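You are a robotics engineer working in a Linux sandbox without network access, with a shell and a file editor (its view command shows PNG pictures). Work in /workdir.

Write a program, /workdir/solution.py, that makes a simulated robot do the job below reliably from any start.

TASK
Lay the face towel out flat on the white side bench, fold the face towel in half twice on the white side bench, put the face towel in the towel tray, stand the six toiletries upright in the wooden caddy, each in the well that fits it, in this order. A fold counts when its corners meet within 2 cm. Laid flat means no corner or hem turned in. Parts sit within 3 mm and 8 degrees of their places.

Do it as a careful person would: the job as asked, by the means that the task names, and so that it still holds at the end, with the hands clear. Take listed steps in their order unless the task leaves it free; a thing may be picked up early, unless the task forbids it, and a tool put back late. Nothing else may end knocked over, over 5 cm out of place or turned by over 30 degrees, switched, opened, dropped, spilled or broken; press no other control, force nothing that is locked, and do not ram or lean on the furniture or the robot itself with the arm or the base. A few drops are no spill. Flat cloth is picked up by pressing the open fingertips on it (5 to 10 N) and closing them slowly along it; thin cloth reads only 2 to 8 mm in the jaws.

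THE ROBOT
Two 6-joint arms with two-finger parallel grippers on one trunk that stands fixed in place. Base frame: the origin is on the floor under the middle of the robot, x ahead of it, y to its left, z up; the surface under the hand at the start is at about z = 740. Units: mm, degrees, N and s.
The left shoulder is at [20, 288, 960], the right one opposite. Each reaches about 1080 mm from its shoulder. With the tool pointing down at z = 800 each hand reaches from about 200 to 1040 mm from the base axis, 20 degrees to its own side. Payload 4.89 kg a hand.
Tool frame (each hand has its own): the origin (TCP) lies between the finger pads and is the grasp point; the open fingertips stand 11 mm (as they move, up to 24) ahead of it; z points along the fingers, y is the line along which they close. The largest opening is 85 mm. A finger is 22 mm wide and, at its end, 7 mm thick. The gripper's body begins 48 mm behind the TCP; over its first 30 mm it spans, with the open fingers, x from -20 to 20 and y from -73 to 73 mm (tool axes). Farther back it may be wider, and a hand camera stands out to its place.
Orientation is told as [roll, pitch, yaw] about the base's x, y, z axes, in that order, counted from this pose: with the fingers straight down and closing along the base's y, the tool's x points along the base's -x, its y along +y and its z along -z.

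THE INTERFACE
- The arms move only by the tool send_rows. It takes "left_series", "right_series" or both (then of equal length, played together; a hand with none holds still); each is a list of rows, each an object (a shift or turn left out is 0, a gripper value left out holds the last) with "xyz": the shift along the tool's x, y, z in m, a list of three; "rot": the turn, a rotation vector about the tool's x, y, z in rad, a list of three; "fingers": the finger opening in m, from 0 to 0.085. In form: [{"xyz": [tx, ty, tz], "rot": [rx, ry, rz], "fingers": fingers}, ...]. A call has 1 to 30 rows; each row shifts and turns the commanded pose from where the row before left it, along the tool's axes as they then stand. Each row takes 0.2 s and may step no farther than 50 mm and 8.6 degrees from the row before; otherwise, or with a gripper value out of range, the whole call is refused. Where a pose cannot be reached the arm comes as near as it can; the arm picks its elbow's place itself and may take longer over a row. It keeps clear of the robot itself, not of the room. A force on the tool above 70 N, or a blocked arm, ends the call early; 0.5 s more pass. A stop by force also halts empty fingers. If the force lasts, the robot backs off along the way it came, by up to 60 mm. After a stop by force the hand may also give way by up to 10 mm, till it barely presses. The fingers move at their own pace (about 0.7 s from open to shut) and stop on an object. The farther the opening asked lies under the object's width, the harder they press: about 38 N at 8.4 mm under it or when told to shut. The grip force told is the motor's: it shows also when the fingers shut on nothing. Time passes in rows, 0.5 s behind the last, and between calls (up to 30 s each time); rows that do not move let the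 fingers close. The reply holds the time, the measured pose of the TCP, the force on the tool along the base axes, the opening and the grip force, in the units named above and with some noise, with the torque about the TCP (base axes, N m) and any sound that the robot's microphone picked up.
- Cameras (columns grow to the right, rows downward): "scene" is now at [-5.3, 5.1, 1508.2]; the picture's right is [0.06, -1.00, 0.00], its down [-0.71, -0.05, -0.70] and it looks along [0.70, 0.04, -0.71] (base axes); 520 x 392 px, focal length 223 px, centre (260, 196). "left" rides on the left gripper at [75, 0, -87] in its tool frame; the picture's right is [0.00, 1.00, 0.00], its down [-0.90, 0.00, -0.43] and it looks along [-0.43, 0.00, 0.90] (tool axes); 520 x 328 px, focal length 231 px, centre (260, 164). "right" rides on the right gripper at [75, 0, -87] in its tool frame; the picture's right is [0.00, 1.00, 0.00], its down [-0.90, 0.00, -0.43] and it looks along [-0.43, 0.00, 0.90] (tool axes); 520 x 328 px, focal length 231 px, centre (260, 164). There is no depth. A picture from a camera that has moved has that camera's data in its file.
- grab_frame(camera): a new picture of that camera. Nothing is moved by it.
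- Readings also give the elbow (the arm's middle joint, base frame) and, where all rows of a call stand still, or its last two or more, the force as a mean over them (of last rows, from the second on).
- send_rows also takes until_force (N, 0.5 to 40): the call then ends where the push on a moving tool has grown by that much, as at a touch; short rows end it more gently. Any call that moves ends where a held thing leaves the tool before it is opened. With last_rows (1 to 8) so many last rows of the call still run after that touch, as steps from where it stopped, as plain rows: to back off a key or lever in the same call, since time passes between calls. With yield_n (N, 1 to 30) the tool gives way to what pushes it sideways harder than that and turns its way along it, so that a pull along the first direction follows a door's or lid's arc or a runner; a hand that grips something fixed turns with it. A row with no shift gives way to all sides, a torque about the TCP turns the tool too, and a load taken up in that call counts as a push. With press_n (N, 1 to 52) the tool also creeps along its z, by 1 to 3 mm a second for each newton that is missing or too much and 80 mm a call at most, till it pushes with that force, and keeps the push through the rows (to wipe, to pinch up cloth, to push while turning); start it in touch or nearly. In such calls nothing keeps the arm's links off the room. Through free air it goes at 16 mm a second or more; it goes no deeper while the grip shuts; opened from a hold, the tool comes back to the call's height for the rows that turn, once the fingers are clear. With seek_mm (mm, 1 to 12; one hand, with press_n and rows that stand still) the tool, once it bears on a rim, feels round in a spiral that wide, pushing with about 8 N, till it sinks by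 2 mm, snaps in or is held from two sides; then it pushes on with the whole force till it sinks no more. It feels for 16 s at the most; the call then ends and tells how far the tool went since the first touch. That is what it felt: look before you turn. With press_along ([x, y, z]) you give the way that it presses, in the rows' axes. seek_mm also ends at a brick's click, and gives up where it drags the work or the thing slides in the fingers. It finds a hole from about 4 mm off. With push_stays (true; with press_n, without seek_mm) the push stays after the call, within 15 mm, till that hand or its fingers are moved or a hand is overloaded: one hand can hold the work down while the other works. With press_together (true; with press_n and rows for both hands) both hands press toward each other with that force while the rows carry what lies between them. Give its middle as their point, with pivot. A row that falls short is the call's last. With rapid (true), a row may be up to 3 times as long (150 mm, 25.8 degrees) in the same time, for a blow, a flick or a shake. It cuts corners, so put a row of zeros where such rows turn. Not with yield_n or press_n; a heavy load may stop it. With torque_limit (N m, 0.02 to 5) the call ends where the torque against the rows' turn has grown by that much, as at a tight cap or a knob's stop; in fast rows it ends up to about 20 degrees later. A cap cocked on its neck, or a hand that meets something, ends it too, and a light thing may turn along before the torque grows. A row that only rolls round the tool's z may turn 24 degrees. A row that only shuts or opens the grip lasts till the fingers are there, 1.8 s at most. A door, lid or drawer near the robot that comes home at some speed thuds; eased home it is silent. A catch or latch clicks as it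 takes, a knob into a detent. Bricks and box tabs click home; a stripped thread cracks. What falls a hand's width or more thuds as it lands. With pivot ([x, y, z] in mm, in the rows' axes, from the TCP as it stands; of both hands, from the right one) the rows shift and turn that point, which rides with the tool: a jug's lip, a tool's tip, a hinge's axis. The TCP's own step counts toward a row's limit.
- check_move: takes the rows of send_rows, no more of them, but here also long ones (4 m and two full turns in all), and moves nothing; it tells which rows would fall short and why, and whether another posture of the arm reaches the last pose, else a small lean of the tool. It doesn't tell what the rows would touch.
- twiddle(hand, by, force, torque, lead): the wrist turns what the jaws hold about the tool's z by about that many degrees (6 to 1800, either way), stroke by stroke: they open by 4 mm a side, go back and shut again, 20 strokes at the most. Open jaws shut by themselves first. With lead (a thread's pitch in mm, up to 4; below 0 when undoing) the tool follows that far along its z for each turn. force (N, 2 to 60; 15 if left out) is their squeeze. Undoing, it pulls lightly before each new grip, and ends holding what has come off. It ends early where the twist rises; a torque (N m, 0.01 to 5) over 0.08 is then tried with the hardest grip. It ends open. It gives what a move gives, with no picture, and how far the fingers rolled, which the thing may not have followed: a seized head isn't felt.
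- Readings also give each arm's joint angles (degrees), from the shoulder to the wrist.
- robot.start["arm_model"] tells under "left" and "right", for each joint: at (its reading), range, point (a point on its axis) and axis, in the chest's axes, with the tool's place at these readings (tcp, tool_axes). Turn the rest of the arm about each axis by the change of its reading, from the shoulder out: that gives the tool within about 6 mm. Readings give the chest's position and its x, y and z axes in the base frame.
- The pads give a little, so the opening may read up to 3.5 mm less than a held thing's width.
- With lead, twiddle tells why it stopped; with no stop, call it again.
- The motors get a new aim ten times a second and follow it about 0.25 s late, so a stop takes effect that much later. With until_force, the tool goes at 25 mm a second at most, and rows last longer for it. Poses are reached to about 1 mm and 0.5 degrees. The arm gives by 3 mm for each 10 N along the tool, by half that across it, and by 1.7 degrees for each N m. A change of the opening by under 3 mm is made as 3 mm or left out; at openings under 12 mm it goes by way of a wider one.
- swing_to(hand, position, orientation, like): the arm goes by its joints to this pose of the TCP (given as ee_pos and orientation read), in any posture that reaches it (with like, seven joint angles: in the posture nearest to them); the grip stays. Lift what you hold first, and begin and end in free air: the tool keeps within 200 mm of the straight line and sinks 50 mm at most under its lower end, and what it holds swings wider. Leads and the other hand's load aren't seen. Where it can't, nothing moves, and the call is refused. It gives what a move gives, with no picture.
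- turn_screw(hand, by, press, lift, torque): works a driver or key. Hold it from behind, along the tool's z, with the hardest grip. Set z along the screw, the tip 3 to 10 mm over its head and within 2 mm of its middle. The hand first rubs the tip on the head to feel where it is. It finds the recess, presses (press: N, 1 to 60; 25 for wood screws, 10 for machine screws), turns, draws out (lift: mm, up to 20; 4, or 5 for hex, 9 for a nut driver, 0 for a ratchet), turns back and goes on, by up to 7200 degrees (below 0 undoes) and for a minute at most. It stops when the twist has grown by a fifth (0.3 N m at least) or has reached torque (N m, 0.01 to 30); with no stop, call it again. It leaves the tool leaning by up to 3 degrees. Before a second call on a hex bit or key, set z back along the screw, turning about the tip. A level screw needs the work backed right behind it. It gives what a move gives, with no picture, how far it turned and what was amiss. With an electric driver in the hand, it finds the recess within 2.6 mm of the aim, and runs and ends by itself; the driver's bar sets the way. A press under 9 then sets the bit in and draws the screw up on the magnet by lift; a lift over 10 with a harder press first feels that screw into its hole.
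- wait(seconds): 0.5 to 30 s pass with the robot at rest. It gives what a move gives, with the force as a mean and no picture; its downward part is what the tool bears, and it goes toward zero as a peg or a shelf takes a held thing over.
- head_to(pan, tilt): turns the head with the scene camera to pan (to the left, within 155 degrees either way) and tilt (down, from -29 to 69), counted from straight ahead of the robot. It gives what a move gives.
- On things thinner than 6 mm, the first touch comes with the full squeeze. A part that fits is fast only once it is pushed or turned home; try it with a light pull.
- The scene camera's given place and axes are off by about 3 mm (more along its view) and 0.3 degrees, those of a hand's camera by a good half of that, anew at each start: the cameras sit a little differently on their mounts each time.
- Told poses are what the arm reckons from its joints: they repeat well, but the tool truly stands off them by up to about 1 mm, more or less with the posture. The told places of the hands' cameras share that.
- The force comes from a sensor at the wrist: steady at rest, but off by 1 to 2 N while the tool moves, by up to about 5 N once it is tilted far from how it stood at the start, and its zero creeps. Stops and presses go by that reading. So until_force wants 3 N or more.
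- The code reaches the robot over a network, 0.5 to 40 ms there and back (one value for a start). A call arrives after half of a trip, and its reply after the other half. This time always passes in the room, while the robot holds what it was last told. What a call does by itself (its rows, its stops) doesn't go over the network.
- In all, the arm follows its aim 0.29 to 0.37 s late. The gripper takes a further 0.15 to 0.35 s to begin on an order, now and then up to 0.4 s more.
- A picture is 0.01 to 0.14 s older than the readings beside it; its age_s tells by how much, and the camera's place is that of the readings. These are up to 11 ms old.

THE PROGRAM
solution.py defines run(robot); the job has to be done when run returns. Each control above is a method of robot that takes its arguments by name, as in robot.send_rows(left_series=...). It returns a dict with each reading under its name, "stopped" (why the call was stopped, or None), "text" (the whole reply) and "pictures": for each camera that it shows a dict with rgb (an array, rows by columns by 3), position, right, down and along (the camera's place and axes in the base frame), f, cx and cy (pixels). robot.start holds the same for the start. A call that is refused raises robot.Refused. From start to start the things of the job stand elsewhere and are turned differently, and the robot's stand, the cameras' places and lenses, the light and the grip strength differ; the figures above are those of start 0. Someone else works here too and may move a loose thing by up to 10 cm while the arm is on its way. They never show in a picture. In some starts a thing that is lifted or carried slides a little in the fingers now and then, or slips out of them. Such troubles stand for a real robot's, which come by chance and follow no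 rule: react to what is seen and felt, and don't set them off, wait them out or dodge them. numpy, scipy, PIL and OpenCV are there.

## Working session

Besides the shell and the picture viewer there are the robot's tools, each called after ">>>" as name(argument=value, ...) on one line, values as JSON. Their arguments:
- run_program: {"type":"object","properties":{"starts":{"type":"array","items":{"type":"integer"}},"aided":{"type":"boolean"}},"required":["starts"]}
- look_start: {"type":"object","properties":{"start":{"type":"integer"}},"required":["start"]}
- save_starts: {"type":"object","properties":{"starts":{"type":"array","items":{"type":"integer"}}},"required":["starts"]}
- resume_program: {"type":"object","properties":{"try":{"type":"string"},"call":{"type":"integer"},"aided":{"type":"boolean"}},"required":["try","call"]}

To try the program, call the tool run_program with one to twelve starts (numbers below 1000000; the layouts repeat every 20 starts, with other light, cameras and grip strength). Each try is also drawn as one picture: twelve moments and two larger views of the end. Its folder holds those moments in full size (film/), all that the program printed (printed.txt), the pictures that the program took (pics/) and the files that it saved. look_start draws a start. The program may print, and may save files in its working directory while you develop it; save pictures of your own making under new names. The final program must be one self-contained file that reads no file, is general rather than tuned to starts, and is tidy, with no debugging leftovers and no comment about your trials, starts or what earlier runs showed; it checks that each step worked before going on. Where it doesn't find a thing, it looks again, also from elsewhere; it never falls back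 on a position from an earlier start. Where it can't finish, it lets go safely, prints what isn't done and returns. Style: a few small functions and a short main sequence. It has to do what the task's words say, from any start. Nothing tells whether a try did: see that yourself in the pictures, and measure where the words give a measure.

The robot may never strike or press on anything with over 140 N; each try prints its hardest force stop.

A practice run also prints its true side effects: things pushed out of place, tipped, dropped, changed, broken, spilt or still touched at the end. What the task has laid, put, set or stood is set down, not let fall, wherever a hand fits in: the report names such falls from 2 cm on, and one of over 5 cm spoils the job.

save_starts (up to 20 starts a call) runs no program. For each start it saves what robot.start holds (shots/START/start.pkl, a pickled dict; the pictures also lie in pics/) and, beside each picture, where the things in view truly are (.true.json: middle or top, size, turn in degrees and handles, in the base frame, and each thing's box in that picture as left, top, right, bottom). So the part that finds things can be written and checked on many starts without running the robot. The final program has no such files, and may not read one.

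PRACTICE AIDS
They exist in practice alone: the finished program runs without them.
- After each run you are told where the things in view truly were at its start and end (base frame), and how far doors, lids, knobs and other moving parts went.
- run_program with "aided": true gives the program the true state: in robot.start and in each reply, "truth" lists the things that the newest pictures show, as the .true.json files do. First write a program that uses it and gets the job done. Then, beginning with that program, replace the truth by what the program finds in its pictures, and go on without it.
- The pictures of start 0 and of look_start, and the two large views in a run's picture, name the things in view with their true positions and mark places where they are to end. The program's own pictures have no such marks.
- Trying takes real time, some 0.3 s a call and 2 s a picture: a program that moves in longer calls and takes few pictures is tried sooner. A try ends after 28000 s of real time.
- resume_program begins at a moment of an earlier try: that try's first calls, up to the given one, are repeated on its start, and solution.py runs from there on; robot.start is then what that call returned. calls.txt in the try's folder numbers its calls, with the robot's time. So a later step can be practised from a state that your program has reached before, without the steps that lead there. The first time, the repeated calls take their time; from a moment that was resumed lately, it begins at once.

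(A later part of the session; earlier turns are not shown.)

>>> run_program(starts=[338,350,348,357,340,341,342,343,344,345,346,347], aided=true)

```text
start 338: the program ran to its end; ended at 512 s after 323 calls; force stops 0; side effects: none; picture: runs/074_start338/film.png
truly, at the start (base frame, mm): face towel middle [734.0, 118.0, 763.0], its own corners [[817.0, 192.0, 747.0], [747.0, 86.0, 743.0], [802.0, 85.0, 753.0], [619.0, 216.0, 743.0]], 24% lying open; white side bench top [747.0, 40.0, 740.0], turned 90.0 degrees; towel tray top [741.0, 335.0, 744.0], turned -107.0 degrees; wooden caddy middle [853.0, -195.0, 751.0], turned -89.0 degrees; toner bottle middle [576.0, -263.0, 782.0], turned -118.0 degrees; face oil bottle middle [857.0, -362.0, 777.0], turned 58.0 degrees; mask brush middle [594.0, -417.0, 779.0], turned -173.0 degrees; mask jar middle [723.0, -282.0, 758.0], turned -76.0 degrees; wrapped face soap middle [557.0, -186.0, 759.0], turned 59.0 degrees; balm stick middle [663.0, -403.0, 767.0], turned -156.0 degrees; pink pyjama shorts middle [621.0, -566.0, 781.0], its own corners (two of the hem, then the upper outer ends) [[577.0, -551.0, 745.0], [585.0, -662.0, 746.0], [698.0, -666.0, 745.0], [721.0, -537.0, 747.0]], the middle of its top edge [649.0, -632.0, 745.0], 17% lying open; washing basket middle [625.0, -586.0, 780.0], turned -90.0 degrees; towel tray middle [741.0, 335.0, 751.0], turned -107.0 degrees
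truly, at the end (base frame, mm): face towel middle [744.0, 333.0, 756.0], its own corners [[787.0, 234.0, 758.0], [782.0, 242.0, 766.0], [785.0, 236.0, 747.0], [786.0, 231.0, 752.0]], 26% lying open; white side bench top [747.0, 40.0, 740.0], turned 90.0 degrees; towel tray top [741.0, 335.0, 744.0], turned -106.0 degrees; wooden caddy middle [853.0, -195.0, 751.0], turned -89.0 degrees; toner bottle middle [883.0, -126.0, 791.0], turned -73.0 degrees; face oil bottle middle [884.0, -192.0, 786.0], turned 91.0 degrees; mask brush middle [885.0, -260.0, 788.0], turned -128.0 degrees; mask jar middle [825.0, -133.0, 767.0], turned -77.0 degrees; wrapped face soap middle [827.0, -201.0, 768.0], turned -89.0 degrees; balm stick middle [828.0, -267.0, 776.0], turned -20.0 degrees; pink pyjama shorts middle [621.0, -566.0, 781.0], its own corners (two of the hem, then the upper outer ends) [[577.0, -551.0, 745.0], [585.0, -662.0, 746.0], [698.0, -666.0, 745.0], [721.0, -537.0, 747.0]], the middle of its top edge [649.0, -632.0, 745.0], 17% lying open; washing basket middle [625.0, -586.0, 780.0], turned -90.0 degrees; towel tray middle [741.0, 335.0, 751.0], turned -106.0 degrees
truly, parts that move: light switch rocker turns from -7 (shut) to 7 (open) degrees: 7 at the start, 7 to 7 on the way, 7 at the end; door lever turns from 0 (shut) to 40 (open) degrees: -0 at the start, -0 to -0 on the way, -0 at the end; brown carton left bottom flap turns from 90 (shut) to 0 (open) degrees: 0 at the start, 0 to 0 on the way, 0 at the end; brown carton front bottom flap turns from 90 (shut) to 0 (open) degrees: 0 at the start, 0 to 0 on the way, 0 at the end; brown carton left wall turns from 90 (shut) to 0 (open) degrees: 2 at the start, 2 to 2 on the way, 2 at the end

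start 350: the program ran to its end; ended at 568 s after 339 calls; force stops 0; side effects: none; picture: runs/074_start350/film.png
truly, at the start (base frame, mm): face towel middle [755.0, -46.0, 762.0], its own corners [[835.0, 39.0, 744.0], [767.0, -82.0, 743.0], [831.0, -65.0, 751.0], [647.0, 58.0, 743.0]], 24% lying open; towel tray top [842.0, 270.0, 744.0], turned -88.0 degrees; wooden caddy middle [968.0, -467.0, 751.0], turned 4.0 degrees; toner bottle middle [734.0, -399.0, 782.0], turned -139.0 degrees; face oil bottle middle [786.0, -501.0, 777.0], turned -141.0 degrees; mask brush middle [792.0, -250.0, 779.0], turned 4.0 degrees; mask jar middle [998.0, -251.0, 758.0], turned -150.0 degrees; wrapped face soap middle [650.0, -478.0, 759.0], turned 25.0 degrees; balm stick middle [721.0, -255.0, 767.0], turned 110.0 degrees
truly, at the end (base frame, mm): face towel middle [840.0, 272.0, 756.0], its own corners [[912.0, 197.0, 747.0], [914.0, 198.0, 765.0], [908.0, 190.0, 759.0], [915.0, 192.0, 754.0]], 26% lying open; white side bench top [848.0, -60.0, 740.0], turned 90.0 degrees; towel tray top [841.0, 271.0, 744.0], turned -87.0 degrees; wooden caddy middle [968.0, -467.0, 751.0], turned 4.0 degrees; toner bottle middle [898.0, -441.0, 791.0], turned 176.0 degrees; face oil bottle middle [964.0, -436.0, 786.0], turned -86.0 degrees; mask brush middle [1031.0, -432.0, 788.0], turned 5.0 degrees; mask jar middle [908.0, -497.0, 767.0], turned -174.0 degrees; wrapped face soap middle [976.0, -494.0, 768.0], turned 4.0 degrees; balm stick middle [1041.0, -489.0, 776.0], turned 110.0 degrees; pink pyjama shorts middle [721.0, -666.0, 781.0], its own corners (two of the hem, then the upper outer ends) [[677.0, -651.0, 745.0], [685.0, -762.0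, 746.0], [798.0, -766.0, 745.0], [821.0, -637.0, 747.0]], the middle of its top edge [750.0, -732.0, 745.0], 17% lying open; washing basket middle [725.0, -686.0, 780.0], turned -90.0 degrees
truly, parts that move: light switch rocker turns from -7 (shut) to 7 (open) degrees: 7 at the start, 7 to 7 on the way, 7 at the end; door lever turns from 0 (shut) to 40 (open) degrees: -0 at the start, -0 to -0 on the way, -0 at the end; brown carton left wall turns from 90 (shut) to 0 (open) degrees: 2 at the start, 2 to 2 on the way, 2 at the end; brown carton left bottom flap turns from 90 (shut) to 0 (open) degrees: 0 at the start, 0 to 0 on the way, 0 at the end; brown carton front bottom flap turns from 90 (shut) to 0 (open) degrees: 0 at the start, 0 to 0 on the way, 0 at the end

start 348: the program ran to its end; ended at 732 s after 430 calls; force stops 0; side effects: none; picture: runs/074_start348/film.png
truly, at the start (base frame, mm): face towel middle [775.0, 135.0, 766.0], its own corners [[825.0, 199.0, 778.0], [783.0, 115.0, 743.0], [836.0, 153.0, 764.0], [658.0, 213.0, 744.0]], 23% lying open; white side bench top [798.0, 90.0, 740.0], turned 90.0 degrees; towel tray top [718.0, 363.0, 744.0], turned -86.0 degrees; wooden caddy middle [902.0, -191.0, 751.0], turned 33.0 degrees; toner bottle middle [655.0, -235.0, 782.0], turned 24.0 degrees; face oil bottle middle [752.0, -140.0, 777.0], turned 67.0 degrees; mask brush middle [595.0, -255.0, 779.0], turned -64.0 degrees; mask jar middle [658.0, -133.0, 758.0], turned -148.0 degrees; wrapped face soap middle [729.0, -235.0, 759.0], turned -87.0 degrees; balm stick middle [588.0, -201.0, 767.0], turned 93.0 degrees; towel tray middle [718.0, 363.0, 751.0], turned -86.0 degrees; pink pyjama shorts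 middle [671.0, -516.0, 781.0], its own corners (two of the hem, then the upper outer ends) [[627.0, -501.0, 745.0], [635.0, -612.0, 746.0], [748.0, -616.0, 745.0], [770.0, -487.0, 747.0]], the middle of its top edge [699.0, -582.0, 745.0], 17% lying open; washing basket middle [675.0, -536.0, 780.0], turned -90.0 degrees
truly, at the end (base frame, mm): face towel middle [717.0, 361.0, 756.0], its own corners [[783.0, 283.0, 747.0], [792.0, 281.0, 751.0], [788.0, 280.0, 762.0], [785.0, 290.0, 768.0]], 26% lying open; white side bench top [798.0, 90.0, 740.0], turned 90.0 degrees; towel tray top [718.0, 363.0, 744.0], turned -86.0 degrees; wooden caddy middle [902.0, -191.0, 751.0], turned 33.0 degrees; toner bottle middle [828.0, -202.0, 791.0], turned 9.0 degrees; face oil bottle middle [883.0, -166.0, 786.0], turned 123.0 degrees; mask brush middle [941.0, -129.0, 788.0], turned -64.0 degrees; mask jar middle [865.0, -248.0, 767.0], turned -148.0 degrees; wrapped face soap middle [921.0, -210.0, 768.0], turned 33.0 degrees; balm stick middle [977.0, -175.0, 776.0], turned 123.0 degrees; pink pyjama shorts middle [671.0, -516.0, 781.0], its own corners (two of the hem, then the upper outer ends) [[627.0, -501.0, 745.0], [635.0, -612.0, 746.0], [748.0, -616.0, 745.0], [770.0, -487.0, 747.0]], the middle of its top edge [699.0, -582.0, 745.0], 17% lying open; washing basket middle [675.0, -536.0, 780.0], turned -90.0 degrees; towel tray middle [718.0, 363.0, 751.0], turned -86.0 degrees
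truly, parts that move: light switch rocker turns from -7 (shut) to 7 (open) degrees: 7 at the start, 7 to 7 on the way, 7 at the end; door lever turns from 0 (shut) to 40 (open) degrees: -0 at the start, -0 to -0 on the way, -0 at the end; brown carton left top flap turns from 90 (shut) to 0 (open) degrees: 0 at the start, 0 to 0 on the way, 0 at the end; brown carton left wall turns from 90 (shut) to 0 (open) degrees: 2 at the start, 2 to 2 on the way, 2 at the end

start 357: the program ran to its end; ended at 523 s after 317 calls; force stops 0; side effects: none; picture: runs/074_start357/film.png
truly, at the start (base frame, mm): face towel middle [743.0, 132.0, 764.0], its own corners [[825.0, 162.0, 745.0], [747.0, 110.0, 743.0], [808.0, 108.0, 769.0], [649.0, 248.0, 744.0]], 22% lying open; white side bench top [797.0, 90.0, 740.0], turned 90.0 degrees; towel tray top [814.0, 394.0, 744.0], turned -64.0 degrees; wooden caddy middle [903.0, -137.0, 751.0], turned -150.0 degrees; toner bottle middle [677.0, -150.0, 782.0], turned -148.0 degrees; face oil bottle middle [659.0, -361.0, 777.0], turned 102.0 degrees; mask brush middle [598.0, -128.0, 779.0], turned 133.0 degrees; mask jar middle [724.0, -230.0, 758.0], turned -33.0 degrees; wrapped face soap middle [610.0, -227.0, 759.0], turned -50.0 degrees; balm stick middle [856.0, -289.0, 767.0], turned 136.0 degrees; pink pyjama shorts middle [671.0, -516.0, 781.0], its own corners (two of the hem, then the upper outer ends) [[627.0, -501.0, 745.0], [635.0, -612.0, 746.0], [748.0, -616.0, 745.0], [770.0, -487.0, 747.0]], the middle of its top edge [699.0, -582.0, 745.0], 17% lying open; washing basket middle [675.0, -536.0, 780.0], turned -90.0 degrees; towel tray middle [814.0, 394.0, 751.0], turned -64.0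 degrees; light switch rocker middle [1036.0, 400.0, 1143.0], turned to 7.0 degrees (shut -7.0, open 7.0)
truly, at the end (base frame, mm): face towel middle [813.0, 400.0, 757.0], its own corners [[911.0, 351.0, 756.0], [909.0, 363.0, 766.0], [902.0, 357.0, 747.0], [912.0, 360.0, 751.0]], 27% lying open; white side bench top [797.0, 90.0, 740.0], turned 90.0 degrees; towel tray top [812.0, 395.0, 744.0], turned -64.0 degrees; wooden caddy middle [903.0, -137.0, 751.0], turned -150.0 degrees; toner bottle middle [977.0, -130.0, 791.0], turned -178.0 degrees; face oil bottle middle [920.0, -163.0, 786.0], turned -150.0 degrees; mask brush middle [861.0, -197.0, 788.0], turned 118.0 degrees; mask jar middle [944.0, -83.0, 767.0], turned -18.0 degrees; wrapped face soap middle [884.0, -117.0, 768.0], turned 30.0 degrees; balm stick middle [827.0, -149.0, 776.0], turned 136.0 degrees; pink pyjama shorts middle [671.0, -516.0, 781.0], its own corners (two of the hem, then the upper outer ends) [[627.0, -501.0, 745.0], [635.0, -612.0, 746.0], [748.0, -616.0, 745.0], [770.0, -487.0, 747.0]], the middle of its top edge [699.0, -582.0, 745.0], 17% lying open; washing basket middle [675.0, -536.0, 780.0], turned -90.0 degrees; towel tray middle [812.0, 395.0, 751.0], turned -64.0 degrees
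truly, parts that move: light switch rocker turns from -7 (shut) to 7 (open) degrees: 7 at the start, 7 to 7 on the way, 7 at the end; door lever turns from 0 (shut) to 40 (open) degrees: -0 at the start, -0 to -0 on the way, -0 at the end; brown carton left wall turns from 90 (shut) to 0 (open) degrees: 2 at the start, 2 to 2 on the way, 2 at the end; brown carton left bottom flap turns from 90 (shut) to 0 (open) degrees: 0 at the start, 0 to 0 on the way, 0 at the end; brown carton front bottom flap turns from 90 (shut) to 0 (open) degrees: 0 at the start, 0 to 0 on the way, 0 at the end

start 340: the program ran to its end; ended at 613 s after 378 calls; force stops 0; side effects: none; picture: runs/074_start340/film.png
truly, at the start (base frame, mm): face towel middle [755.0, 33.0, 764.0], its own corners [[835.0, 60.0, 752.0], [758.0, 10.0, 743.0], [824.0, 15.0, 755.0], [662.0, 151.0, 743.0]], 22% lying open; towel tray top [813.0, 336.0, 744.0], turned -90.0 degrees; wooden caddy middle [914.0, -157.0, 751.0], turned 141.0 degrees; toner bottle middle [694.0, -362.0, 782.0], turned 114.0 degrees; face oil bottle middle [873.0, -344.0, 777.0], turned 35.0 degrees; mask brush middle [637.0, -190.0, 779.0], turned -2.0 degrees; mask jar middle [715.0, -221.0, 758.0], turned -31.0 degrees; wrapped face soap middle [619.0, -365.0, 759.0], turned 55.0 degrees; balm stick middle [609.0, -255.0, 767.0], turned 39.0 degrees; pink pyjama shorts middle [671.0, -566.0, 781.0], its own corners (two of the hem, then the upper outer ends) [[627.0, -551.0, 745.0], [635.0, -662.0, 746.0], [748.0, -666.0, 745.0], [771.0, -537.0, 747.0]], the middle of its top edge [699.0, -632.0, 745.0], 17% lying open; washing basket middle [675.0, -586.0, 780.0], turned -90.0 degrees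; towel tray middle [813.0, 336.0, 751.0], turned -90.0 degrees
truly, at the end (base frame, mm): face towel middle [816.0, 339.0, 757.0], its own corners [[885.0, 261.0, 747.0], [886.0, 264.0, 767.0], [885.0, 254.0, 761.0], [886.0, 260.0, 753.0]], 26% lying open; white side bench top [797.0, 40.0, 740.0], turned 90.0 degrees; towel tray top [812.0, 336.0, 744.0], turned -90.0 degrees; wooden caddy middle [914.0, -157.0, 751.0], turned 141.0 degrees; toner bottle middle [948.0, -225.0, 791.0], turned -156.0 degrees; face oil bottle middle [896.0, -183.0, 786.0], turned -38.0 degrees; mask brush middle [844.0, -140.0, 788.0], turned -2.0 degrees; mask jar middle [980.0, -175.0, 767.0], turned 10.0 degrees; wrapped face soap middle [926.0, -132.0, 768.0], turned -39.0 degrees; balm stick middle [875.0, -91.0, 776.0], turned 24.0 degrees; pink pyjama shorts middle [671.0, -566.0, 781.0], its own corners (two of the hem, then the upper outer ends) [[627.0, -551.0, 745.0], [635.0, -662.0, 746.0], [748.0, -666.0, 745.0], [771.0, -537.0, 747.0]], the middle of its top edge [699.0, -632.0, 745.0], 17% lying open; washing basket middle [675.0, -586.0, 780.0], turned -90.0 degrees
truly, parts that move: door lever turns from 0 (shut) to 40 (open) degrees: -0 at the start, -0 to -0 on the way, -0 at the end; light switch rocker turns from -7 (shut) to 7 (open) degrees: 7 at the start, 7 to 7 on the way, 7 at the end; brown carton left wall turns from 90 (shut) to 0 (open) degrees: 2 at the start, 2 to 2 on the way, 2 at the end; brown carton left bottom flap turns from 90 (shut) to 0 (open) degrees: 0 at the start, 0 to 0 on the way, 0 at the end; brown carton front bottom flap turns from 90 (shut) to 0 (open) degrees: 0 at the start, 0 to 0 on the way, 0 at the end

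start 341: the program ran to its end; ended at 541 s after 345 calls; force stops 0; side effects: none; picture: runs/074_start341/film.png
truly, at the start (base frame, mm): face towel middle [647.0, -55.0, 763.0], its own corners [[729.0, 25.0, 744.0], [657.0, -91.0, 743.0], [708.0, -102.0, 743.0], [542.0, 57.0, 744.0]], 24% lying open; towel tray top [763.0, 238.0, 744.0], turned -86.0 degrees; wooden caddy middle [826.0, -278.0, 751.0], turned -109.0 degrees; toner bottle middle [567.0, -400.0, 782.0], turned -86.0 degrees; face oil bottle middle [489.0, -521.0, 777.0], turned 83.0 degrees; mask brush middle [531.0, -474.0, 779.0], turned 2.0 degrees; mask jar middle [691.0, -459.0, 758.0], turned -110.0 degrees; wrapped face soap middle [610.0, -318.0, 759.0], turned -41.0 degrees; balm stick middle [578.0, -456.0, 767.0], turned 165.0 degrees; pink pyjama shorts middle [571.0, -666.0, 781.0], its own corners (two of the hem, then the upper outer ends) [[527.0, -651.0, 745.0], [535.0, -762.0, 746.0], [648.0, -766.0, 745.0], [670.0, -637.0, 747.0]], the middle of its top edge [599.0, -732.0, 745.0], 17% lying open; washing basket middle [575.0, -686.0, 780.0], turned -90.0 degrees; towel tray middle [763.0, 238.0, 751.0], turned -86.0 degrees
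truly, at the end (base frame, mm): face towel middle [769.0, 237.0, 756.0], its own corners [[846.0, 161.0, 755.0], [846.0, 161.0, 762.0], [844.0, 170.0, 768.0], [841.0, 167.0, 747.0]], 26% lying open; white side bench top [697.0, -60.0, 740.0], turned 90.0 degrees; towel tray top [764.0, 240.0, 744.0], turned -86.0 degrees; wooden caddy middle [826.0, -278.0, 751.0], turned -109.0 degrees; toner bottle middle [877.0, -223.0, 791.0], turned -131.0 degrees; face oil bottle middle [857.0, -286.0, 786.0], turned 161.0 degrees; mask brush middle [834.0, -351.0, 788.0], turned 17.0 degrees; mask jar middle [821.0, -210.0, 767.0], turned -109.0 degrees; wrapped face soap middle [798.0, -275.0, 768.0], turned 71.0 degrees; balm stick middle [776.0, -337.0, 776.0], turned 163.0 degrees; pink pyjama shorts middle [571.0, -666.0, 781.0], its own corners (two of the hem, then the upper outer ends) [[527.0, -651.0, 745.0], [535.0, -762.0, 746.0], [648.0, -766.0, 745.0], [670.0, -637.0, 747.0]], the middle of its top edge [599.0, -732.0, 745.0], 17% lying open; washing basket middle [575.0, -686.0, 780.0], turned -90.0 degrees
truly, parts that move: door lever turns from 0 (shut) to 40 (open) degrees: -0 at the start, -0 to -0 on the way, -0 at the end; light switch rocker turns from -7 (shut) to 7 (open) degrees: 7 at the start, 7 to 7 on the way, 7 at the end; brown carton left top flap turns from 90 (shut) to 0 (open) degrees: 0 at the start, 0 to 0 on the way, 0 at the end; brown carton left wall turns from 90 (shut) to 0 (open) degrees: 2 at the start, 2 to 2 on the way, 2 at the end; brown carton left bottom flap turns from 90 (shut) to 0 (open) degrees: 0 at the start, 0 to 0 on the way, 0 at the end; brown carton front bottom flap turns from 90 (shut) to 0 (open) degrees: 0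 at the start, 0 to 0 on the way, 0 at the end

start 342: the program ran to its end; ended at 510 s after 312 calls; force stops 0; side effects: none; picture: runs/074_start342/film.png
truly, at the start (base frame, mm): face towel middle [673.0, 178.0, 763.0], its own corners [[779.0, 213.0, 745.0], [672.0, 140.0, 742.0], [728.0, 100.0, 743.0], [589.0, 313.0, 743.0]], 25% lying open; white side bench top [748.0, 140.0, 740.0], turned 90.0 degrees; towel tray top [778.0, 455.0, 744.0], turned -93.0 degrees; wooden caddy middle [822.0, -114.0, 751.0], turned -1.0 degrees; toner bottle middle [638.0, -86.0, 782.0], turned 65.0 degrees; face oil bottle middle [556.0, -306.0, 777.0], turned 68.0 degrees; mask brush middle [609.0, -277.0, 779.0], turned -56.0 degrees; mask jar middle [659.0, -193.0, 758.0], turned -21.0 degrees; wrapped face soap middle [884.0, -232.0, 759.0], turned -162.0 degrees; balm stick middle [538.0, -173.0, 767.0], turned 66.0 degrees; pink pyjama shorts middle [621.0, -466.0, 781.0], its own corners (two of the hem, then the upper outer ends) [[577.0, -451.0, 745.0], [585.0, -562.0, 746.0], [698.0, -566.0, 745.0], [720.0, -437.0, 747.0]], the middle of its top edge [649.0, -532.0, 745.0], 17% lying open; washing basket middle [625.0, -486.0, 780.0], turned -90.0 degrees
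truly, at the end (base frame, mm): face towel middle [776.0, 455.0, 757.0], its own corners [[849.0, 380.0, 753.0], [840.0, 370.0, 759.0], [852.0, 380.0, 766.0], [848.0, 375.0, 747.0]], 26% lying open; white side bench top [748.0, 140.0, 740.0], turned 90.0 degrees; towel tray top [777.0, 454.0, 744.0], turned -93.0 degrees; wooden caddy middle [822.0, -114.0, 751.0], turned -1.0 degrees; toner bottle middle [754.0, -81.0, 791.0], turned 20.0 degrees; face oil bottle middle [819.0, -83.0, 786.0], turned 179.0 degrees; mask brush middle [889.0, -84.0, 788.0], turned -87.0 degrees; mask jar middle [759.0, -139.0, 767.0], turned -21.0 degrees; wrapped face soap middle [827.0, -141.0, 768.0], turned 180.0 degrees; balm stick middle [892.0, -142.0, 776.0], turned 66.0 degrees; pink pyjama shorts middle [621.0, -466.0, 781.0], its own corners (two of the hem, then the upper outer ends) [[577.0, -451.0, 745.0], [585.0, -562.0, 746.0], [698.0, -566.0, 745.0], [720.0, -437.0, 747.0]], the middle of its top edge [649.0, -532.0, 745.0], 17% lying open; washing basket middle [625.0, -486.0, 780.0], turned -90.0 degrees; towel tray middle [777.0, 454.0, 751.0], turned -93.0 degrees
truly, parts that move: light switch rocker turns from -7 (shut) to 7 (open) degrees: 7 at the start, 7 to 7 on the way, 7 at the end; door lever turns from 0 (shut) to 40 (open) degrees: -0 at the start, -0 to -0 on the way, -0 at the end; brown carton left wall turns from 90 (shut) to 0 (open) degrees: 2 at the start, 2 to 2 on the way, 2 at the end; brown carton left bottom flap turns from 90 (shut) to 0 (open) degrees: 0 at the start, 0 to 0 on the way, 0 at the end; brown carton left top flap turns from 90 (shut) to 0 (open) degrees: 0 at the start, 0 to 0 on the way, 0 at the end; brown carton front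 top flap turns from 90 (shut) to 0 (open) degrees: 0 at the start, 0 to 0 on the way, 0 at the end

start 343: the program ran to its end; ended at 930 s after 534 calls; force stops 0; side effects: none; picture: runs/074_start343/film.png
truly, at the start (base frame, mm): face towel middle [696.0, 48.0, 763.0], its own corners [[782.0, 131.0, 745.0], [707.0, 14.0, 744.0], [763.0, 14.0, 758.0], [584.0, 152.0, 743.0]], 24% lying open; towel tray top [715.0, 317.0, 744.0], turned -93.0 degrees; wooden caddy middle [845.0, -333.0, 751.0], turned 69.0 degrees; toner bottle middle [554.0, -411.0, 782.0], turned 21.0 degrees; face oil bottle middle [548.0, -347.0, 777.0], turned -160.0 degrees; mask brush middle [714.0, -237.0, 779.0], turned -75.0 degrees; mask jar middle [673.0, -420.0, 758.0], turned 98.0 degrees; wrapped face soap middle [665.0, -162.0, 759.0], turned 151.0 degrees; balm stick middle [576.0, -176.0, 767.0], turned 95.0 degrees; towel tray middle [715.0, 317.0, 751.0], turned -93.0 degrees; pink pyjama shorts middle [621.0, -566.0, 781.0], its own corners (two of the hem, then the upper outer ends) [[577.0, -551.0, 745.0], [585.0, -662.0, 746.0], [698.0, -666.0, 745.0], [721.0, -537.0, 747.0]], the middle of its top edge [649.0, -632.0, 745.0], 17% lying open; washing basket middle [625.0, -586.0, 780.0], turned -90.0 degrees
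truly, at the end (base frame, mm): face towel middle [721.0, 314.0, 756.0], its own corners [[795.0, 242.0, 765.0], [790.0, 229.0, 760.0], [787.0, 233.0, 753.0], [789.0, 232.0, 747.0]], 27% lying open; white side bench top [747.0, 40.0, 740.0], turned 90.0 degrees; towel tray top [715.0, 317.0, 744.0], turned -93.0 degrees; wooden caddy middle [845.0, -333.0, 751.0], turned 69.0 degrees; toner bottle middle [792.0, -385.0, 791.0], turned 70.0 degrees; face oil bottle middle [816.0, -323.0, 786.0], turned -110.0 degrees; mask brush middle [840.0, -260.0, 788.0], turned -45.0 degrees; mask jar middle [848.0, -400.0, 767.0], turned -172.0 degrees; wrapped face soap middle [872.0, -337.0, 768.0], turned -111.0 degrees; balm stick middle [896.0, -275.0, 776.0], turned 124.0 degrees; pink pyjama shorts middle [621.0, -566.0, 781.0], its own corners (two of the hem, then the upper outer ends) [[577.0, -551.0, 745.0], [585.0, -662.0, 746.0], [698.0, -666.0, 745.0], [721.0, -537.0, 747.0]], the middle of its top edge [649.0, -632.0, 745.0], 17% lying open; washing basket middle [625.0, -586.0, 780.0], turned -90.0 degrees; towel tray middle [715.0, 317.0, 751.0], turned -93.0 degrees
truly, parts that move: light switch rocker turns from -7 (shut) to 7 (open) degrees: 7 at the start, 7 to 7 on the way, 7 at the end; door lever turns from 0 (shut) to 40 (open) degrees: -0 at the start, -0 to -0 on the way, -0 at the end; brown carton left wall turns from 90 (shut) to 0 (open) degrees: 2 at the start, 2 to 2 on the way, 2 at the end; brown carton left bottom flap turns from 90 (shut) to 0 (open) degrees: 0 at the start, 0 to 0 on the way, 0 at the end; brown carton left top flap turns from 90 (shut) to 0 (open) degrees: 0 at the start, 0 to 0 on the way, 0 at the end; brown carton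 front bottom flap turns from 90 (shut) to 0 (open) degrees: 0 at the start, 0 to 0 on the way, 0 at the end

start 344: the program ran to its end; ended at 502 s after 315 calls; force stops 0; side effects: none; picture: runs/074_start344/film.png
truly, at the start (base frame, mm): face towel middle [739.0, -5.0, 763.0], its own corners [[849.0, 35.0, 745.0], [737.0, -40.0, 744.0], [785.0, -69.0, 751.0], [669.0, 133.0, 743.0]], 23% lying open; towel tray top [831.0, 295.0, 744.0], turned -89.0 degrees; wooden caddy middle [852.0, -218.0, 751.0], turned 82.0 degrees; toner bottle middle [737.0, -368.0, 782.0], turned -167.0 degrees; face oil bottle middle [600.0, -412.0, 777.0], turned 85.0 degrees; mask brush middle [716.0, -302.0, 779.0], turned -171.0 degrees; mask jar middle [551.0, -208.0, 758.0], turned 18.0 degrees; wrapped face soap middle [854.0, -398.0, 759.0], turned 85.0 degrees; balm stick middle [664.0, -462.0, 767.0], turned 125.0 degrees; pink pyjama shorts middle [621.0, -616.0, 781.0], its own corners (two of the hem, then the upper outer ends) [[577.0, -601.0, 745.0], [585.0, -712.0, 746.0], [698.0, -716.0, 745.0], [721.0, -587.0, 747.0]], the middle of its top edge [650.0, -682.0, 745.0], 17% lying open; washing basket middle [625.0, -636.0, 780.0], turned -90.0 degrees
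truly, at the end (base frame, mm): face towel middle [831.0, 295.0, 756.0], its own corners [[897.0, 211.0, 761.0], [901.0, 213.0, 756.0], [899.0, 214.0, 747.0], [902.0, 221.0, 767.0]], 26% lying open; white side bench top [748.0, -10.0, 740.0], turned 90.0 degrees; towel tray top [831.0, 295.0, 744.0], turned -88.0 degrees; wooden caddy middle [852.0, -218.0, 751.0], turned 82.0 degrees; toner bottle middle [812.0, -281.0, 791.0], turned -137.0 degrees; face oil bottle middle [821.0, -216.0, 786.0], turned 81.0 degrees; mask brush middle [831.0, -148.0, 788.0], turned -96.0 degrees; mask jar middle [870.0, -283.0, 767.0], turned 17.0 degrees; wrapped face soap middle [880.0, -216.0, 768.0], turned 82.0 degrees; balm stick middle [889.0, -151.0, 776.0], turned -115.0 degrees; pink pyjama shorts middle [621.0, -616.0, 781.0], its own corners (two of the hem, then the upper outer ends) [[577.0, -601.0, 745.0], [585.0, -712.0, 746.0], [698.0, -716.0, 745.0], [721.0, -587.0, 747.0]], the middle of its top edge [650.0, -682.0, 745.0], 17% lying open; washing basket middle [625.0, -636.0, 780.0], turned -90.0 degrees
truly, parts that move: door lever turns from 0 (shut) to 40 (open) degrees: -0 at the start, -0 to -0 on the way, -0 at the end; light switch rocker turns from -7 (shut) to 7 (open) degrees: 7 at the start, 7 to 7 on the way, 7 at the end; brown carton left wall turns from 90 (shut) to 0 (open) degrees: 2 at the start, 2 to 2 on the way, 2 at the end

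start 345: the program ran to its end; ended at 506 s after 321 calls; force stops 0; side effects: none; picture: runs/074_start345/film.png
truly, at the start (base frame, mm): face towel middle [722.0, 146.0, 764.0], its own corners [[765.0, 257.0, 743.0], [738.0, 124.0, 742.0], [797.0, 161.0, 753.0], [582.0, 193.0, 743.0]], 23% lying open; white side bench top [797.0, 90.0, 740.0], turned 90.0 degrees; towel tray top [852.0, 427.0, 744.0], turned -95.0 degrees; wooden caddy middle [861.0, -177.0, 751.0], turned 47.0 degrees; toner bottle middle [629.0, -190.0, 782.0], turned 90.0 degrees; face oil bottle middle [668.0, -247.0, 777.0], turned -163.0 degrees; mask brush middle [893.0, -328.0, 779.0], turned 154.0 degrees; mask jar middle [729.0, -344.0, 758.0], turned 43.0 degrees; wrapped face soap middle [605.0, -323.0, 759.0], turned 164.0 degrees; balm stick middle [618.0, -380.0, 767.0], turned 48.0 degrees; pink pyjama shorts middle [671.0, -516.0, 781.0], its own corners (two of the hem, then the upper outer ends) [[627.0, -501.0, 745.0], [635.0, -612.0, 746.0], [748.0, -616.0, 745.0], [770.0, -487.0, 747.0]], the middle of its top edge [699.0, -582.0, 745.0], 17% lying open; washing basket middle [675.0, -536.0, 780.0], turned -90.0 degrees; towel tray middle [852.0, 427.0, 751.0], turned -95.0 degrees
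truly, at the end (base frame, mm): face towel middle [856.0, 430.0, 757.0], its own corners [[914.0, 343.0, 753.0], [918.0, 338.0, 761.0], [918.0, 346.0, 769.0], [918.0, 345.0, 749.0]], 27% lying open; white side bench top [797.0, 90.0, 740.0], turned 90.0 degrees; towel tray top [853.0, 427.0, 744.0], turned -95.0 degrees; wooden caddy middle [861.0, -177.0, 751.0], turned 47.0 degrees; toner bottle middle [792.0, -206.0, 791.0], turned 81.0 degrees; face oil bottle middle [836.0, -158.0, 786.0], turned -132.0 degrees; mask brush middle [883.0, -108.0, 788.0], turned 169.0 degrees; mask jar middle [839.0, -241.0, 767.0], turned 42.0 degrees; wrapped face soap middle [885.0, -191.0, 768.0], turned -133.0 degrees; balm stick middle [929.0, -143.0, 776.0], turned 161.0 degrees; pink pyjama shorts middle [671.0, -516.0, 781.0], its own corners (two of the hem, then the upper outer ends) [[627.0, -501.0, 745.0], [635.0, -612.0, 746.0], [748.0, -616.0, 745.0], [770.0, -487.0, 747.0]], the middle of its top edge [699.0, -582.0, 745.0], 17% lying open; washing basket middle [675.0, -536.0, 780.0], turned -90.0 degrees
truly, parts that move: light switch rocker turns from -7 (shut) to 7 (open) degrees: 7 at the start, 7 to 7 on the way, 7 at the end; door lever turns from 0 (shut) to 40 (open) degrees: -0 at the start, -0 to -0 on the way, -0 at the end; brown carton left top flap turns from 90 (shut) to 0 (open) degrees: 0 at the start, 0 to 0 on the way, 0 at the end; brown carton left wall turns from 90 (shut) to 0 (open) degrees: 2 at the start, 2 to 2 on the way, 2 at the end; brown carton left bottom flap turns from 90 (shut) to 0 (open) degrees: 0 at the start, 0 to 0 on the way, 0 at the end; brown carton front bottom flap turns from 90 (shut) to 0 (open) degrees: 0 at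 the start, 0 to 0 on the way, 0 at the end

start 346: the program ran to its end; ended at 505 s after 324 calls; force stops 0; side effects: none; picture: runs/074_start346/film.png
truly, at the start (base frame, mm): face towel middle [741.0, 49.0, 762.0], its own corners [[815.0, 141.0, 744.0], [754.0, 17.0, 744.0], [810.0, 16.0, 756.0], [623.0, 145.0, 743.0]], 24% lying open; white side bench top [747.0, 40.0, 740.0], turned 90.0 degrees; towel tray top [724.0, 373.0, 744.0], turned -78.0 degrees; wooden caddy middle [846.0, -322.0, 751.0], turned 32.0 degrees; toner bottle middle [593.0, -219.0, 782.0], turned -35.0 degrees; face oil bottle middle [672.0, -270.0, 777.0], turned -100.0 degrees; mask brush middle [537.0, -234.0, 779.0], turned -1.0 degrees; mask jar middle [526.0, -304.0, 758.0], turned -22.0 degrees; wrapped face soap middle [602.0, -316.0, 759.0], turned 36.0 degrees; balm stick middle [658.0, -378.0, 767.0], turned 2.0 degrees; pink pyjama shorts middle [621.0, -566.0, 781.0], its own corners (two of the hem, then the upper outer ends) [[577.0, -551.0, 745.0], [585.0, -662.0, 746.0], [698.0, -666.0, 745.0], [720.0, -537.0, 747.0]], the middle of its top edge [649.0, -632.0, 745.0], 17% lying open; washing basket middle [625.0, -586.0, 780.0], turned -90.0 degrees; towel tray middle [724.0, 373.0, 751.0], turned -78.0 degrees
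truly, at the end (base frame, mm): face towel middle [729.0, 375.0, 756.0], its own corners [[816.0, 312.0, 761.0], [819.0, 315.0, 756.0], [816.0, 320.0, 747.0], [817.0, 319.0, 768.0]], 26% lying open; white side bench top [747.0, 40.0, 740.0], turned 90.0 degrees; towel tray top [724.0, 371.0, 744.0], turned -79.0 degrees; wooden caddy middle [846.0, -322.0, 751.0], turned 32.0 degrees; toner bottle middle [772.0, -332.0, 791.0], turned -50.0 degrees; face oil bottle middle [827.0, -297.0, 786.0], turned -58.0 degrees; mask brush middle [885.0, -262.0, 788.0], turned -1.0 degrees; mask jar middle [809.0, -378.0, 767.0], turned -52.0 degrees; wrapped face soap middle [866.0, -343.0, 768.0], turned 32.0 degrees; balm stick middle [921.0, -307.0, 776.0], turned 3.0 degrees; pink pyjama shorts middle [621.0, -566.0, 781.0], its own corners (two of the hem, then the upper outer ends) [[577.0, -551.0, 745.0], [585.0, -662.0, 746.0], [698.0, -666.0, 745.0], [720.0, -537.0, 747.0]], the middle of its top edge [649.0, -632.0, 745.0], 17% lying open; washing basket middle [625.0, -586.0, 780.0], turned -90.0 degrees; towel tray middle [724.0, 371.0, 751.0], turned -79.0 degrees
truly, parts that move: door lever turns from 0 (shut) to 40 (open) degrees: -0 at the start, -0 to -0 on the way, -0 at the end; light switch rocker turns from -7 (shut) to 7 (open) degrees: 7 at the start, 7 to 7 on the way, 7 at the end; brown carton left top flap turns from 90 (shut) to 0 (open) degrees: 0 at the start, 0 to 0 on the way, 0 at the end

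start 347: the program ran to its end; ended at 555 s after 345 calls; force stops 0; side effects: none; picture: runs/074_start347/film.png
truly, at the start (base frame, mm): face towel middle [678.0, -12.0, 766.0], its own corners [[757.0, 77.0, 743.0], [684.0, -37.0, 743.0], [747.0, -10.0, 773.0], [566.0, 74.0, 743.0]], 25% lying open; white side bench top [698.0, -60.0, 740.0], turned 90.0 degrees; towel tray top [670.0, 278.0, 744.0], turned -78.0 degrees; wooden caddy middle [762.0, -312.0, 751.0], turned 165.0 degrees; toner bottle middle [579.0, -326.0, 782.0], turned -68.0 degrees; face oil bottle middle [499.0, -507.0, 777.0], turned -144.0 degrees; mask brush middle [832.0, -506.0, 779.0], turned -12.0 degrees; mask jar middle [582.0, -499.0, 758.0], turned -124.0 degrees; wrapped face soap middle [492.0, -271.0, 759.0], turned 135.0 degrees; balm stick middle [572.0, -396.0, 767.0], turned 121.0 degrees; pink pyjama shorts middle [571.0, -666.0, 781.0], its own corners (two of the hem, then the upper outer ends) [[527.0, -651.0, 745.0], [535.0, -762.0, 746.0], [648.0, -766.0, 745.0], [671.0, -637.0, 747.0]], the middle of its top edge [600.0, -732.0, 745.0], 17% lying open; towel tray middle [670.0, 278.0, 751.0], turned -78.0 degrees; washing basket middle [575.0, -686.0, 780.0], turned -90.0 degrees; light switch rocker middle [935.0, 250.0, 1143.0], turned to 7.0 degrees (shut -7.0, open 7.0)
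truly, at the end (base frame, mm): face towel middle [674.0, 275.0, 756.0], its own corners [[755.0, 208.0, 764.0], [757.0, 203.0, 756.0], [753.0, 205.0, 747.0], [753.0, 214.0, 769.0]], 25% lying open; white side bench top [698.0, -60.0, 740.0], turned 90.0 degrees; towel tray top [669.0, 278.0, 744.0], turned -78.0 degrees; wooden caddy middle [762.0, -312.0, 751.0], turned 165.0 degrees; toner bottle middle [820.0, -360.0, 791.0], turned -128.0 degrees; face oil bottle middle [757.0, -343.0, 786.0], turned -105.0 degrees; mask brush middle [691.0, -326.0, 788.0], turned 79.0 degrees; mask jar middle [829.0, -302.0, 767.0], turned -124.0 degrees; wrapped face soap middle [763.0, -284.0, 768.0], turned 166.0 degrees; balm stick middle [699.0, -268.0, 776.0], turned 76.0 degrees; pink pyjama shorts middle [571.0, -666.0, 781.0], its own corners (two of the hem, then the upper outer ends) [[527.0, -651.0, 745.0], [535.0, -762.0, 746.0], [648.0, -766.0, 745.0], [671.0, -637.0, 747.0]], the middle of its top edge [600.0, -732.0, 745.0], 17% lying open; washing basket middle [575.0, -686.0, 780.0], turned -90.0 degrees; towel tray middle [669.0, 278.0, 751.0], turned -78.0 degrees
truly, parts that move: light switch rocker turns from -7 (shut) to 7 (open) degrees: 7 at the start, 7 to 7 on the way, 7 at the end; door lever turns from 0 (shut) to 40 (open) degrees: -0 at the start, -0 to -0 on the way, -0 at the end; brown carton left top flap turns from 90 (shut) to 0 (open) degrees: 0 at the start, 0 to 0 on the way, 0 at the end; brown carton left wall turns from 90 (shut) to 0 (open) degrees: 2 at the start, 2 to 2 on the way, 2 at the end; brown carton left bottom flap turns from 90 (shut) to 0 (open) degrees: 0 at the start, 0 to 0 on the way, 0 at the end
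```

```bash
cd /workdir; python3 dev/t7.py 0 'runs/074_*' 2>&1 | cut -c1-220 | head -120; python3 dev/w14.py 'runs/074_*' | tail -20; cat runs/074_*/printed.txt | head
```

```text
Traceback (most recent call last):
  File "/workdir/dev/w14.py", line 16, in <module>
    D=np.array(D); D=D[np.abs(D).max((1,2,3))<20]
                       ~~~~~~~~~~~~~^^^^^^^^^
    return umr_maximum(a, axis, None, out, keepdims, initial, where)
numpy.exceptions.AxisError: axis 1 is out of bounds for array of dimension 1
```

```bash
cd /workdir; cat dev/t7.py; cat dev/w14.py; ls runs | tail -13; ls runs/074_start338 | head -20
```

```text
from lib import *
def looks(run):
    out=[]; n=None; cur=None; pin=[]; edge=[]
    for l in open(f'/workdir/runs/{run}/log.txt'):
        w=l.split()
        if w[1]=='look': n=int(w[2])
        if w[1]=='towel': cur=dict(n=n,t=eval(w[3]) if w[3]!='None' else None,clock=w[0],shape='')
        if w[1]=='shape': cur['shape']=' '.join(w[2:4])
        if w[1]=='stage': cur.update(stage=w[2],step=w[3],pin=pin,edge=edge); out.append(cur); pin=[]; edge=[]
        if w[1]=='pinched': pin.append((w[2][0],float(w[3]),eval(w[4])))
        if w[1]=='edge': edge.append(w[3] if w[2]!='0' else 'x')
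    return out
def offs(t):
    C=np.array(t[0]); o=np.argsort(C[:,2])
    if t[1]>0.4:
        L=C[np.argsort(-C[:,1])]; return ('L%s R%s'%tuple((p[np.argmax(p[:,2])]-p[np.argmin(p[:,2])])[:2].tolist() for p in (L[:2],L[2:]))).replace(', ',',')
    return '%s spread %.0f'%(str((C[o[1:]]-C[o[0]])[:,:2].tolist()).replace(' ',''),max(gap(a,b) for a in C for b in C))
def tile(run,s,half=180,k=0.6):
    v=look(run,s['n']); loop,_=outline(v); c=loop.mean(0)
    im,to=topdown(v,c,half,k,745); im=np.clip((im/255.)**0.8*1.15*255,0,255).astype(np.uint8)
    if s['t']:
        for i,c in enumerate(s['t'][0]): cv2.circle(im,to(c),1,(0,0,255),-1)
    cv2.putText(im,run[9:]+' %s %s'%(s['t'] and s['t'][1],s['stage']),(2,12),0,.42,(255,0,0)); return im
if __name__=='__main__':
  ims=[]; cols=int(sys.argv[1]); runs=[r.split('/')[-1] for a in sys.argv[2:] for r in sorted(glob.glob('/workdir/runs/'+a))]
  for run in runs:
    S=looks(run); print(run[9:],' '.join('%s%s%s'%(s['t'] and s['t'][1],'' if s['stage']=='None' else s['stage'][:3],'!'*any(p[1]<1.5 for p in s['pin'])) for s in S)[:300])
    for s in [s for s in S if s['step']!='0'][:16]:
        print('  ',s['step'][-5:],s['stage'],s['shape'],'w',','.join(str(p[1]) for p in s['pin']),s['t'] and offs(s['t']))
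    if cols:
        row=[tile(run,s) for s in S[-cols:]]; ims+=row+[np.zeros_like(row[0])]*(cols-len(row))
  if cols: mont(ims,'/workdir/v/m.png',cols*max(1,8//cols),1)
from t7 import *
D=[]
for a in sys.argv[1:]:
  for r in sorted(glob.glob('/workdir/runs/'+a)):
    run=r.split('/')[-1]; S=looks(run)[-4:]
    if [s['stage'] for s in S]!=['stack','stack','stowed','stowed']: continue
    C0=np.array(S[0]['t'][0]); o=np.argsort(C0[:,2]); row=[]
    for k,s in enumerate(S):
        v=look(run,s['n']); cs,_=four_corners(outline(v)[0]); C=np.array(s['t'][0],float)[o][:,:2]
        cs=np.roll(cs,-np.argmin(np.linalg.norm(cs-C.mean(0),axis=1)),0)
        ex=unit(unit(cs[2]-cs[1])+unit(cs[3]-cs[0])); ex=-unit(cs[3]-cs[0]+cs[2]-cs[1]); ey=np.array([-ex[1],ex[0]])
        if k==0 and 0: print(ex,ey)
        row.append((C[1:]-C[0])@np.c_[-ex,-ey].T.T)
    D.append(row); sp=[max(gap(a,b) for a in [*x,(0,0)] for b in [*x,(0,0)]) for x in row]
    print(run[:3],run[9:],*[str(np.round(x).astype(int).tolist()).replace(' ','')+'%.0f'%q for x,q in zip(row[:3],sp)],'%.0f'%sp[3])
D=np.array(D); D=D[np.abs(D).max((1,2,3))<20]
for k in range(4): print(k,D[:,k].mean(0).ravel(),D[:,k].std(0).ravel())
for k in range(1,4): print('d',k,(D[:,k]-D[:,k-1]).mean(0).ravel(),(D[:,k]-D[:,k-1]).std(0).ravel())
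X=D[:,3].reshape(len(D),-1); n72=11; X[:n72,[1,5]]+=1.9
rng=np.random.default_rng(0); Y=rng.multivariate_normal(X.mean(0),1.3*np.cov(X.T),40000).reshape(-1,3,2); out=[]
for e,s,dx,dy in itertools.product((-3,-1.5,0,1.5),(-2,0,2),(0,1.5,3,4.5),(-1.5,0,1.5,3)):
    Z=np.concatenate([np.zeros((len(Y),1,2)),Y+[[e,s],[e+dx,dy],[dx,dy+s]]],1)
    sp=np.max([np.linalg.norm(Z[:,i]-Z[:,j],axis=1) for i in range(4) for j in range(i)],0); out.append((round(100*(sp>20).mean(),2),e,s,dx,dy))
print(sorted(out)[:12],[o for o in out if o[1:]==(0,0,0,0)])
073_start333
074_start338
074_start340
074_start341
074_start342
074_start343
074_start344
074_start345
074_start346
074_start347
074_start348
074_start350
074_start357
calls.txt
film
film.png
log.txt
look_000_scene.pkl
look_001_left.pkl
look_002_right.pkl
look_003_left.pkl
look_004_right.pkl
look_005_left.pkl
look_006_right.pkl
look_007_left.pkl
look_008_right.pkl
look_009_left.pkl
look_010_left.pkl
look_011_left.pkl
look_012_left.pkl
look_013_left.pkl
look_014_left.pkl
look_015_left.pkl
```

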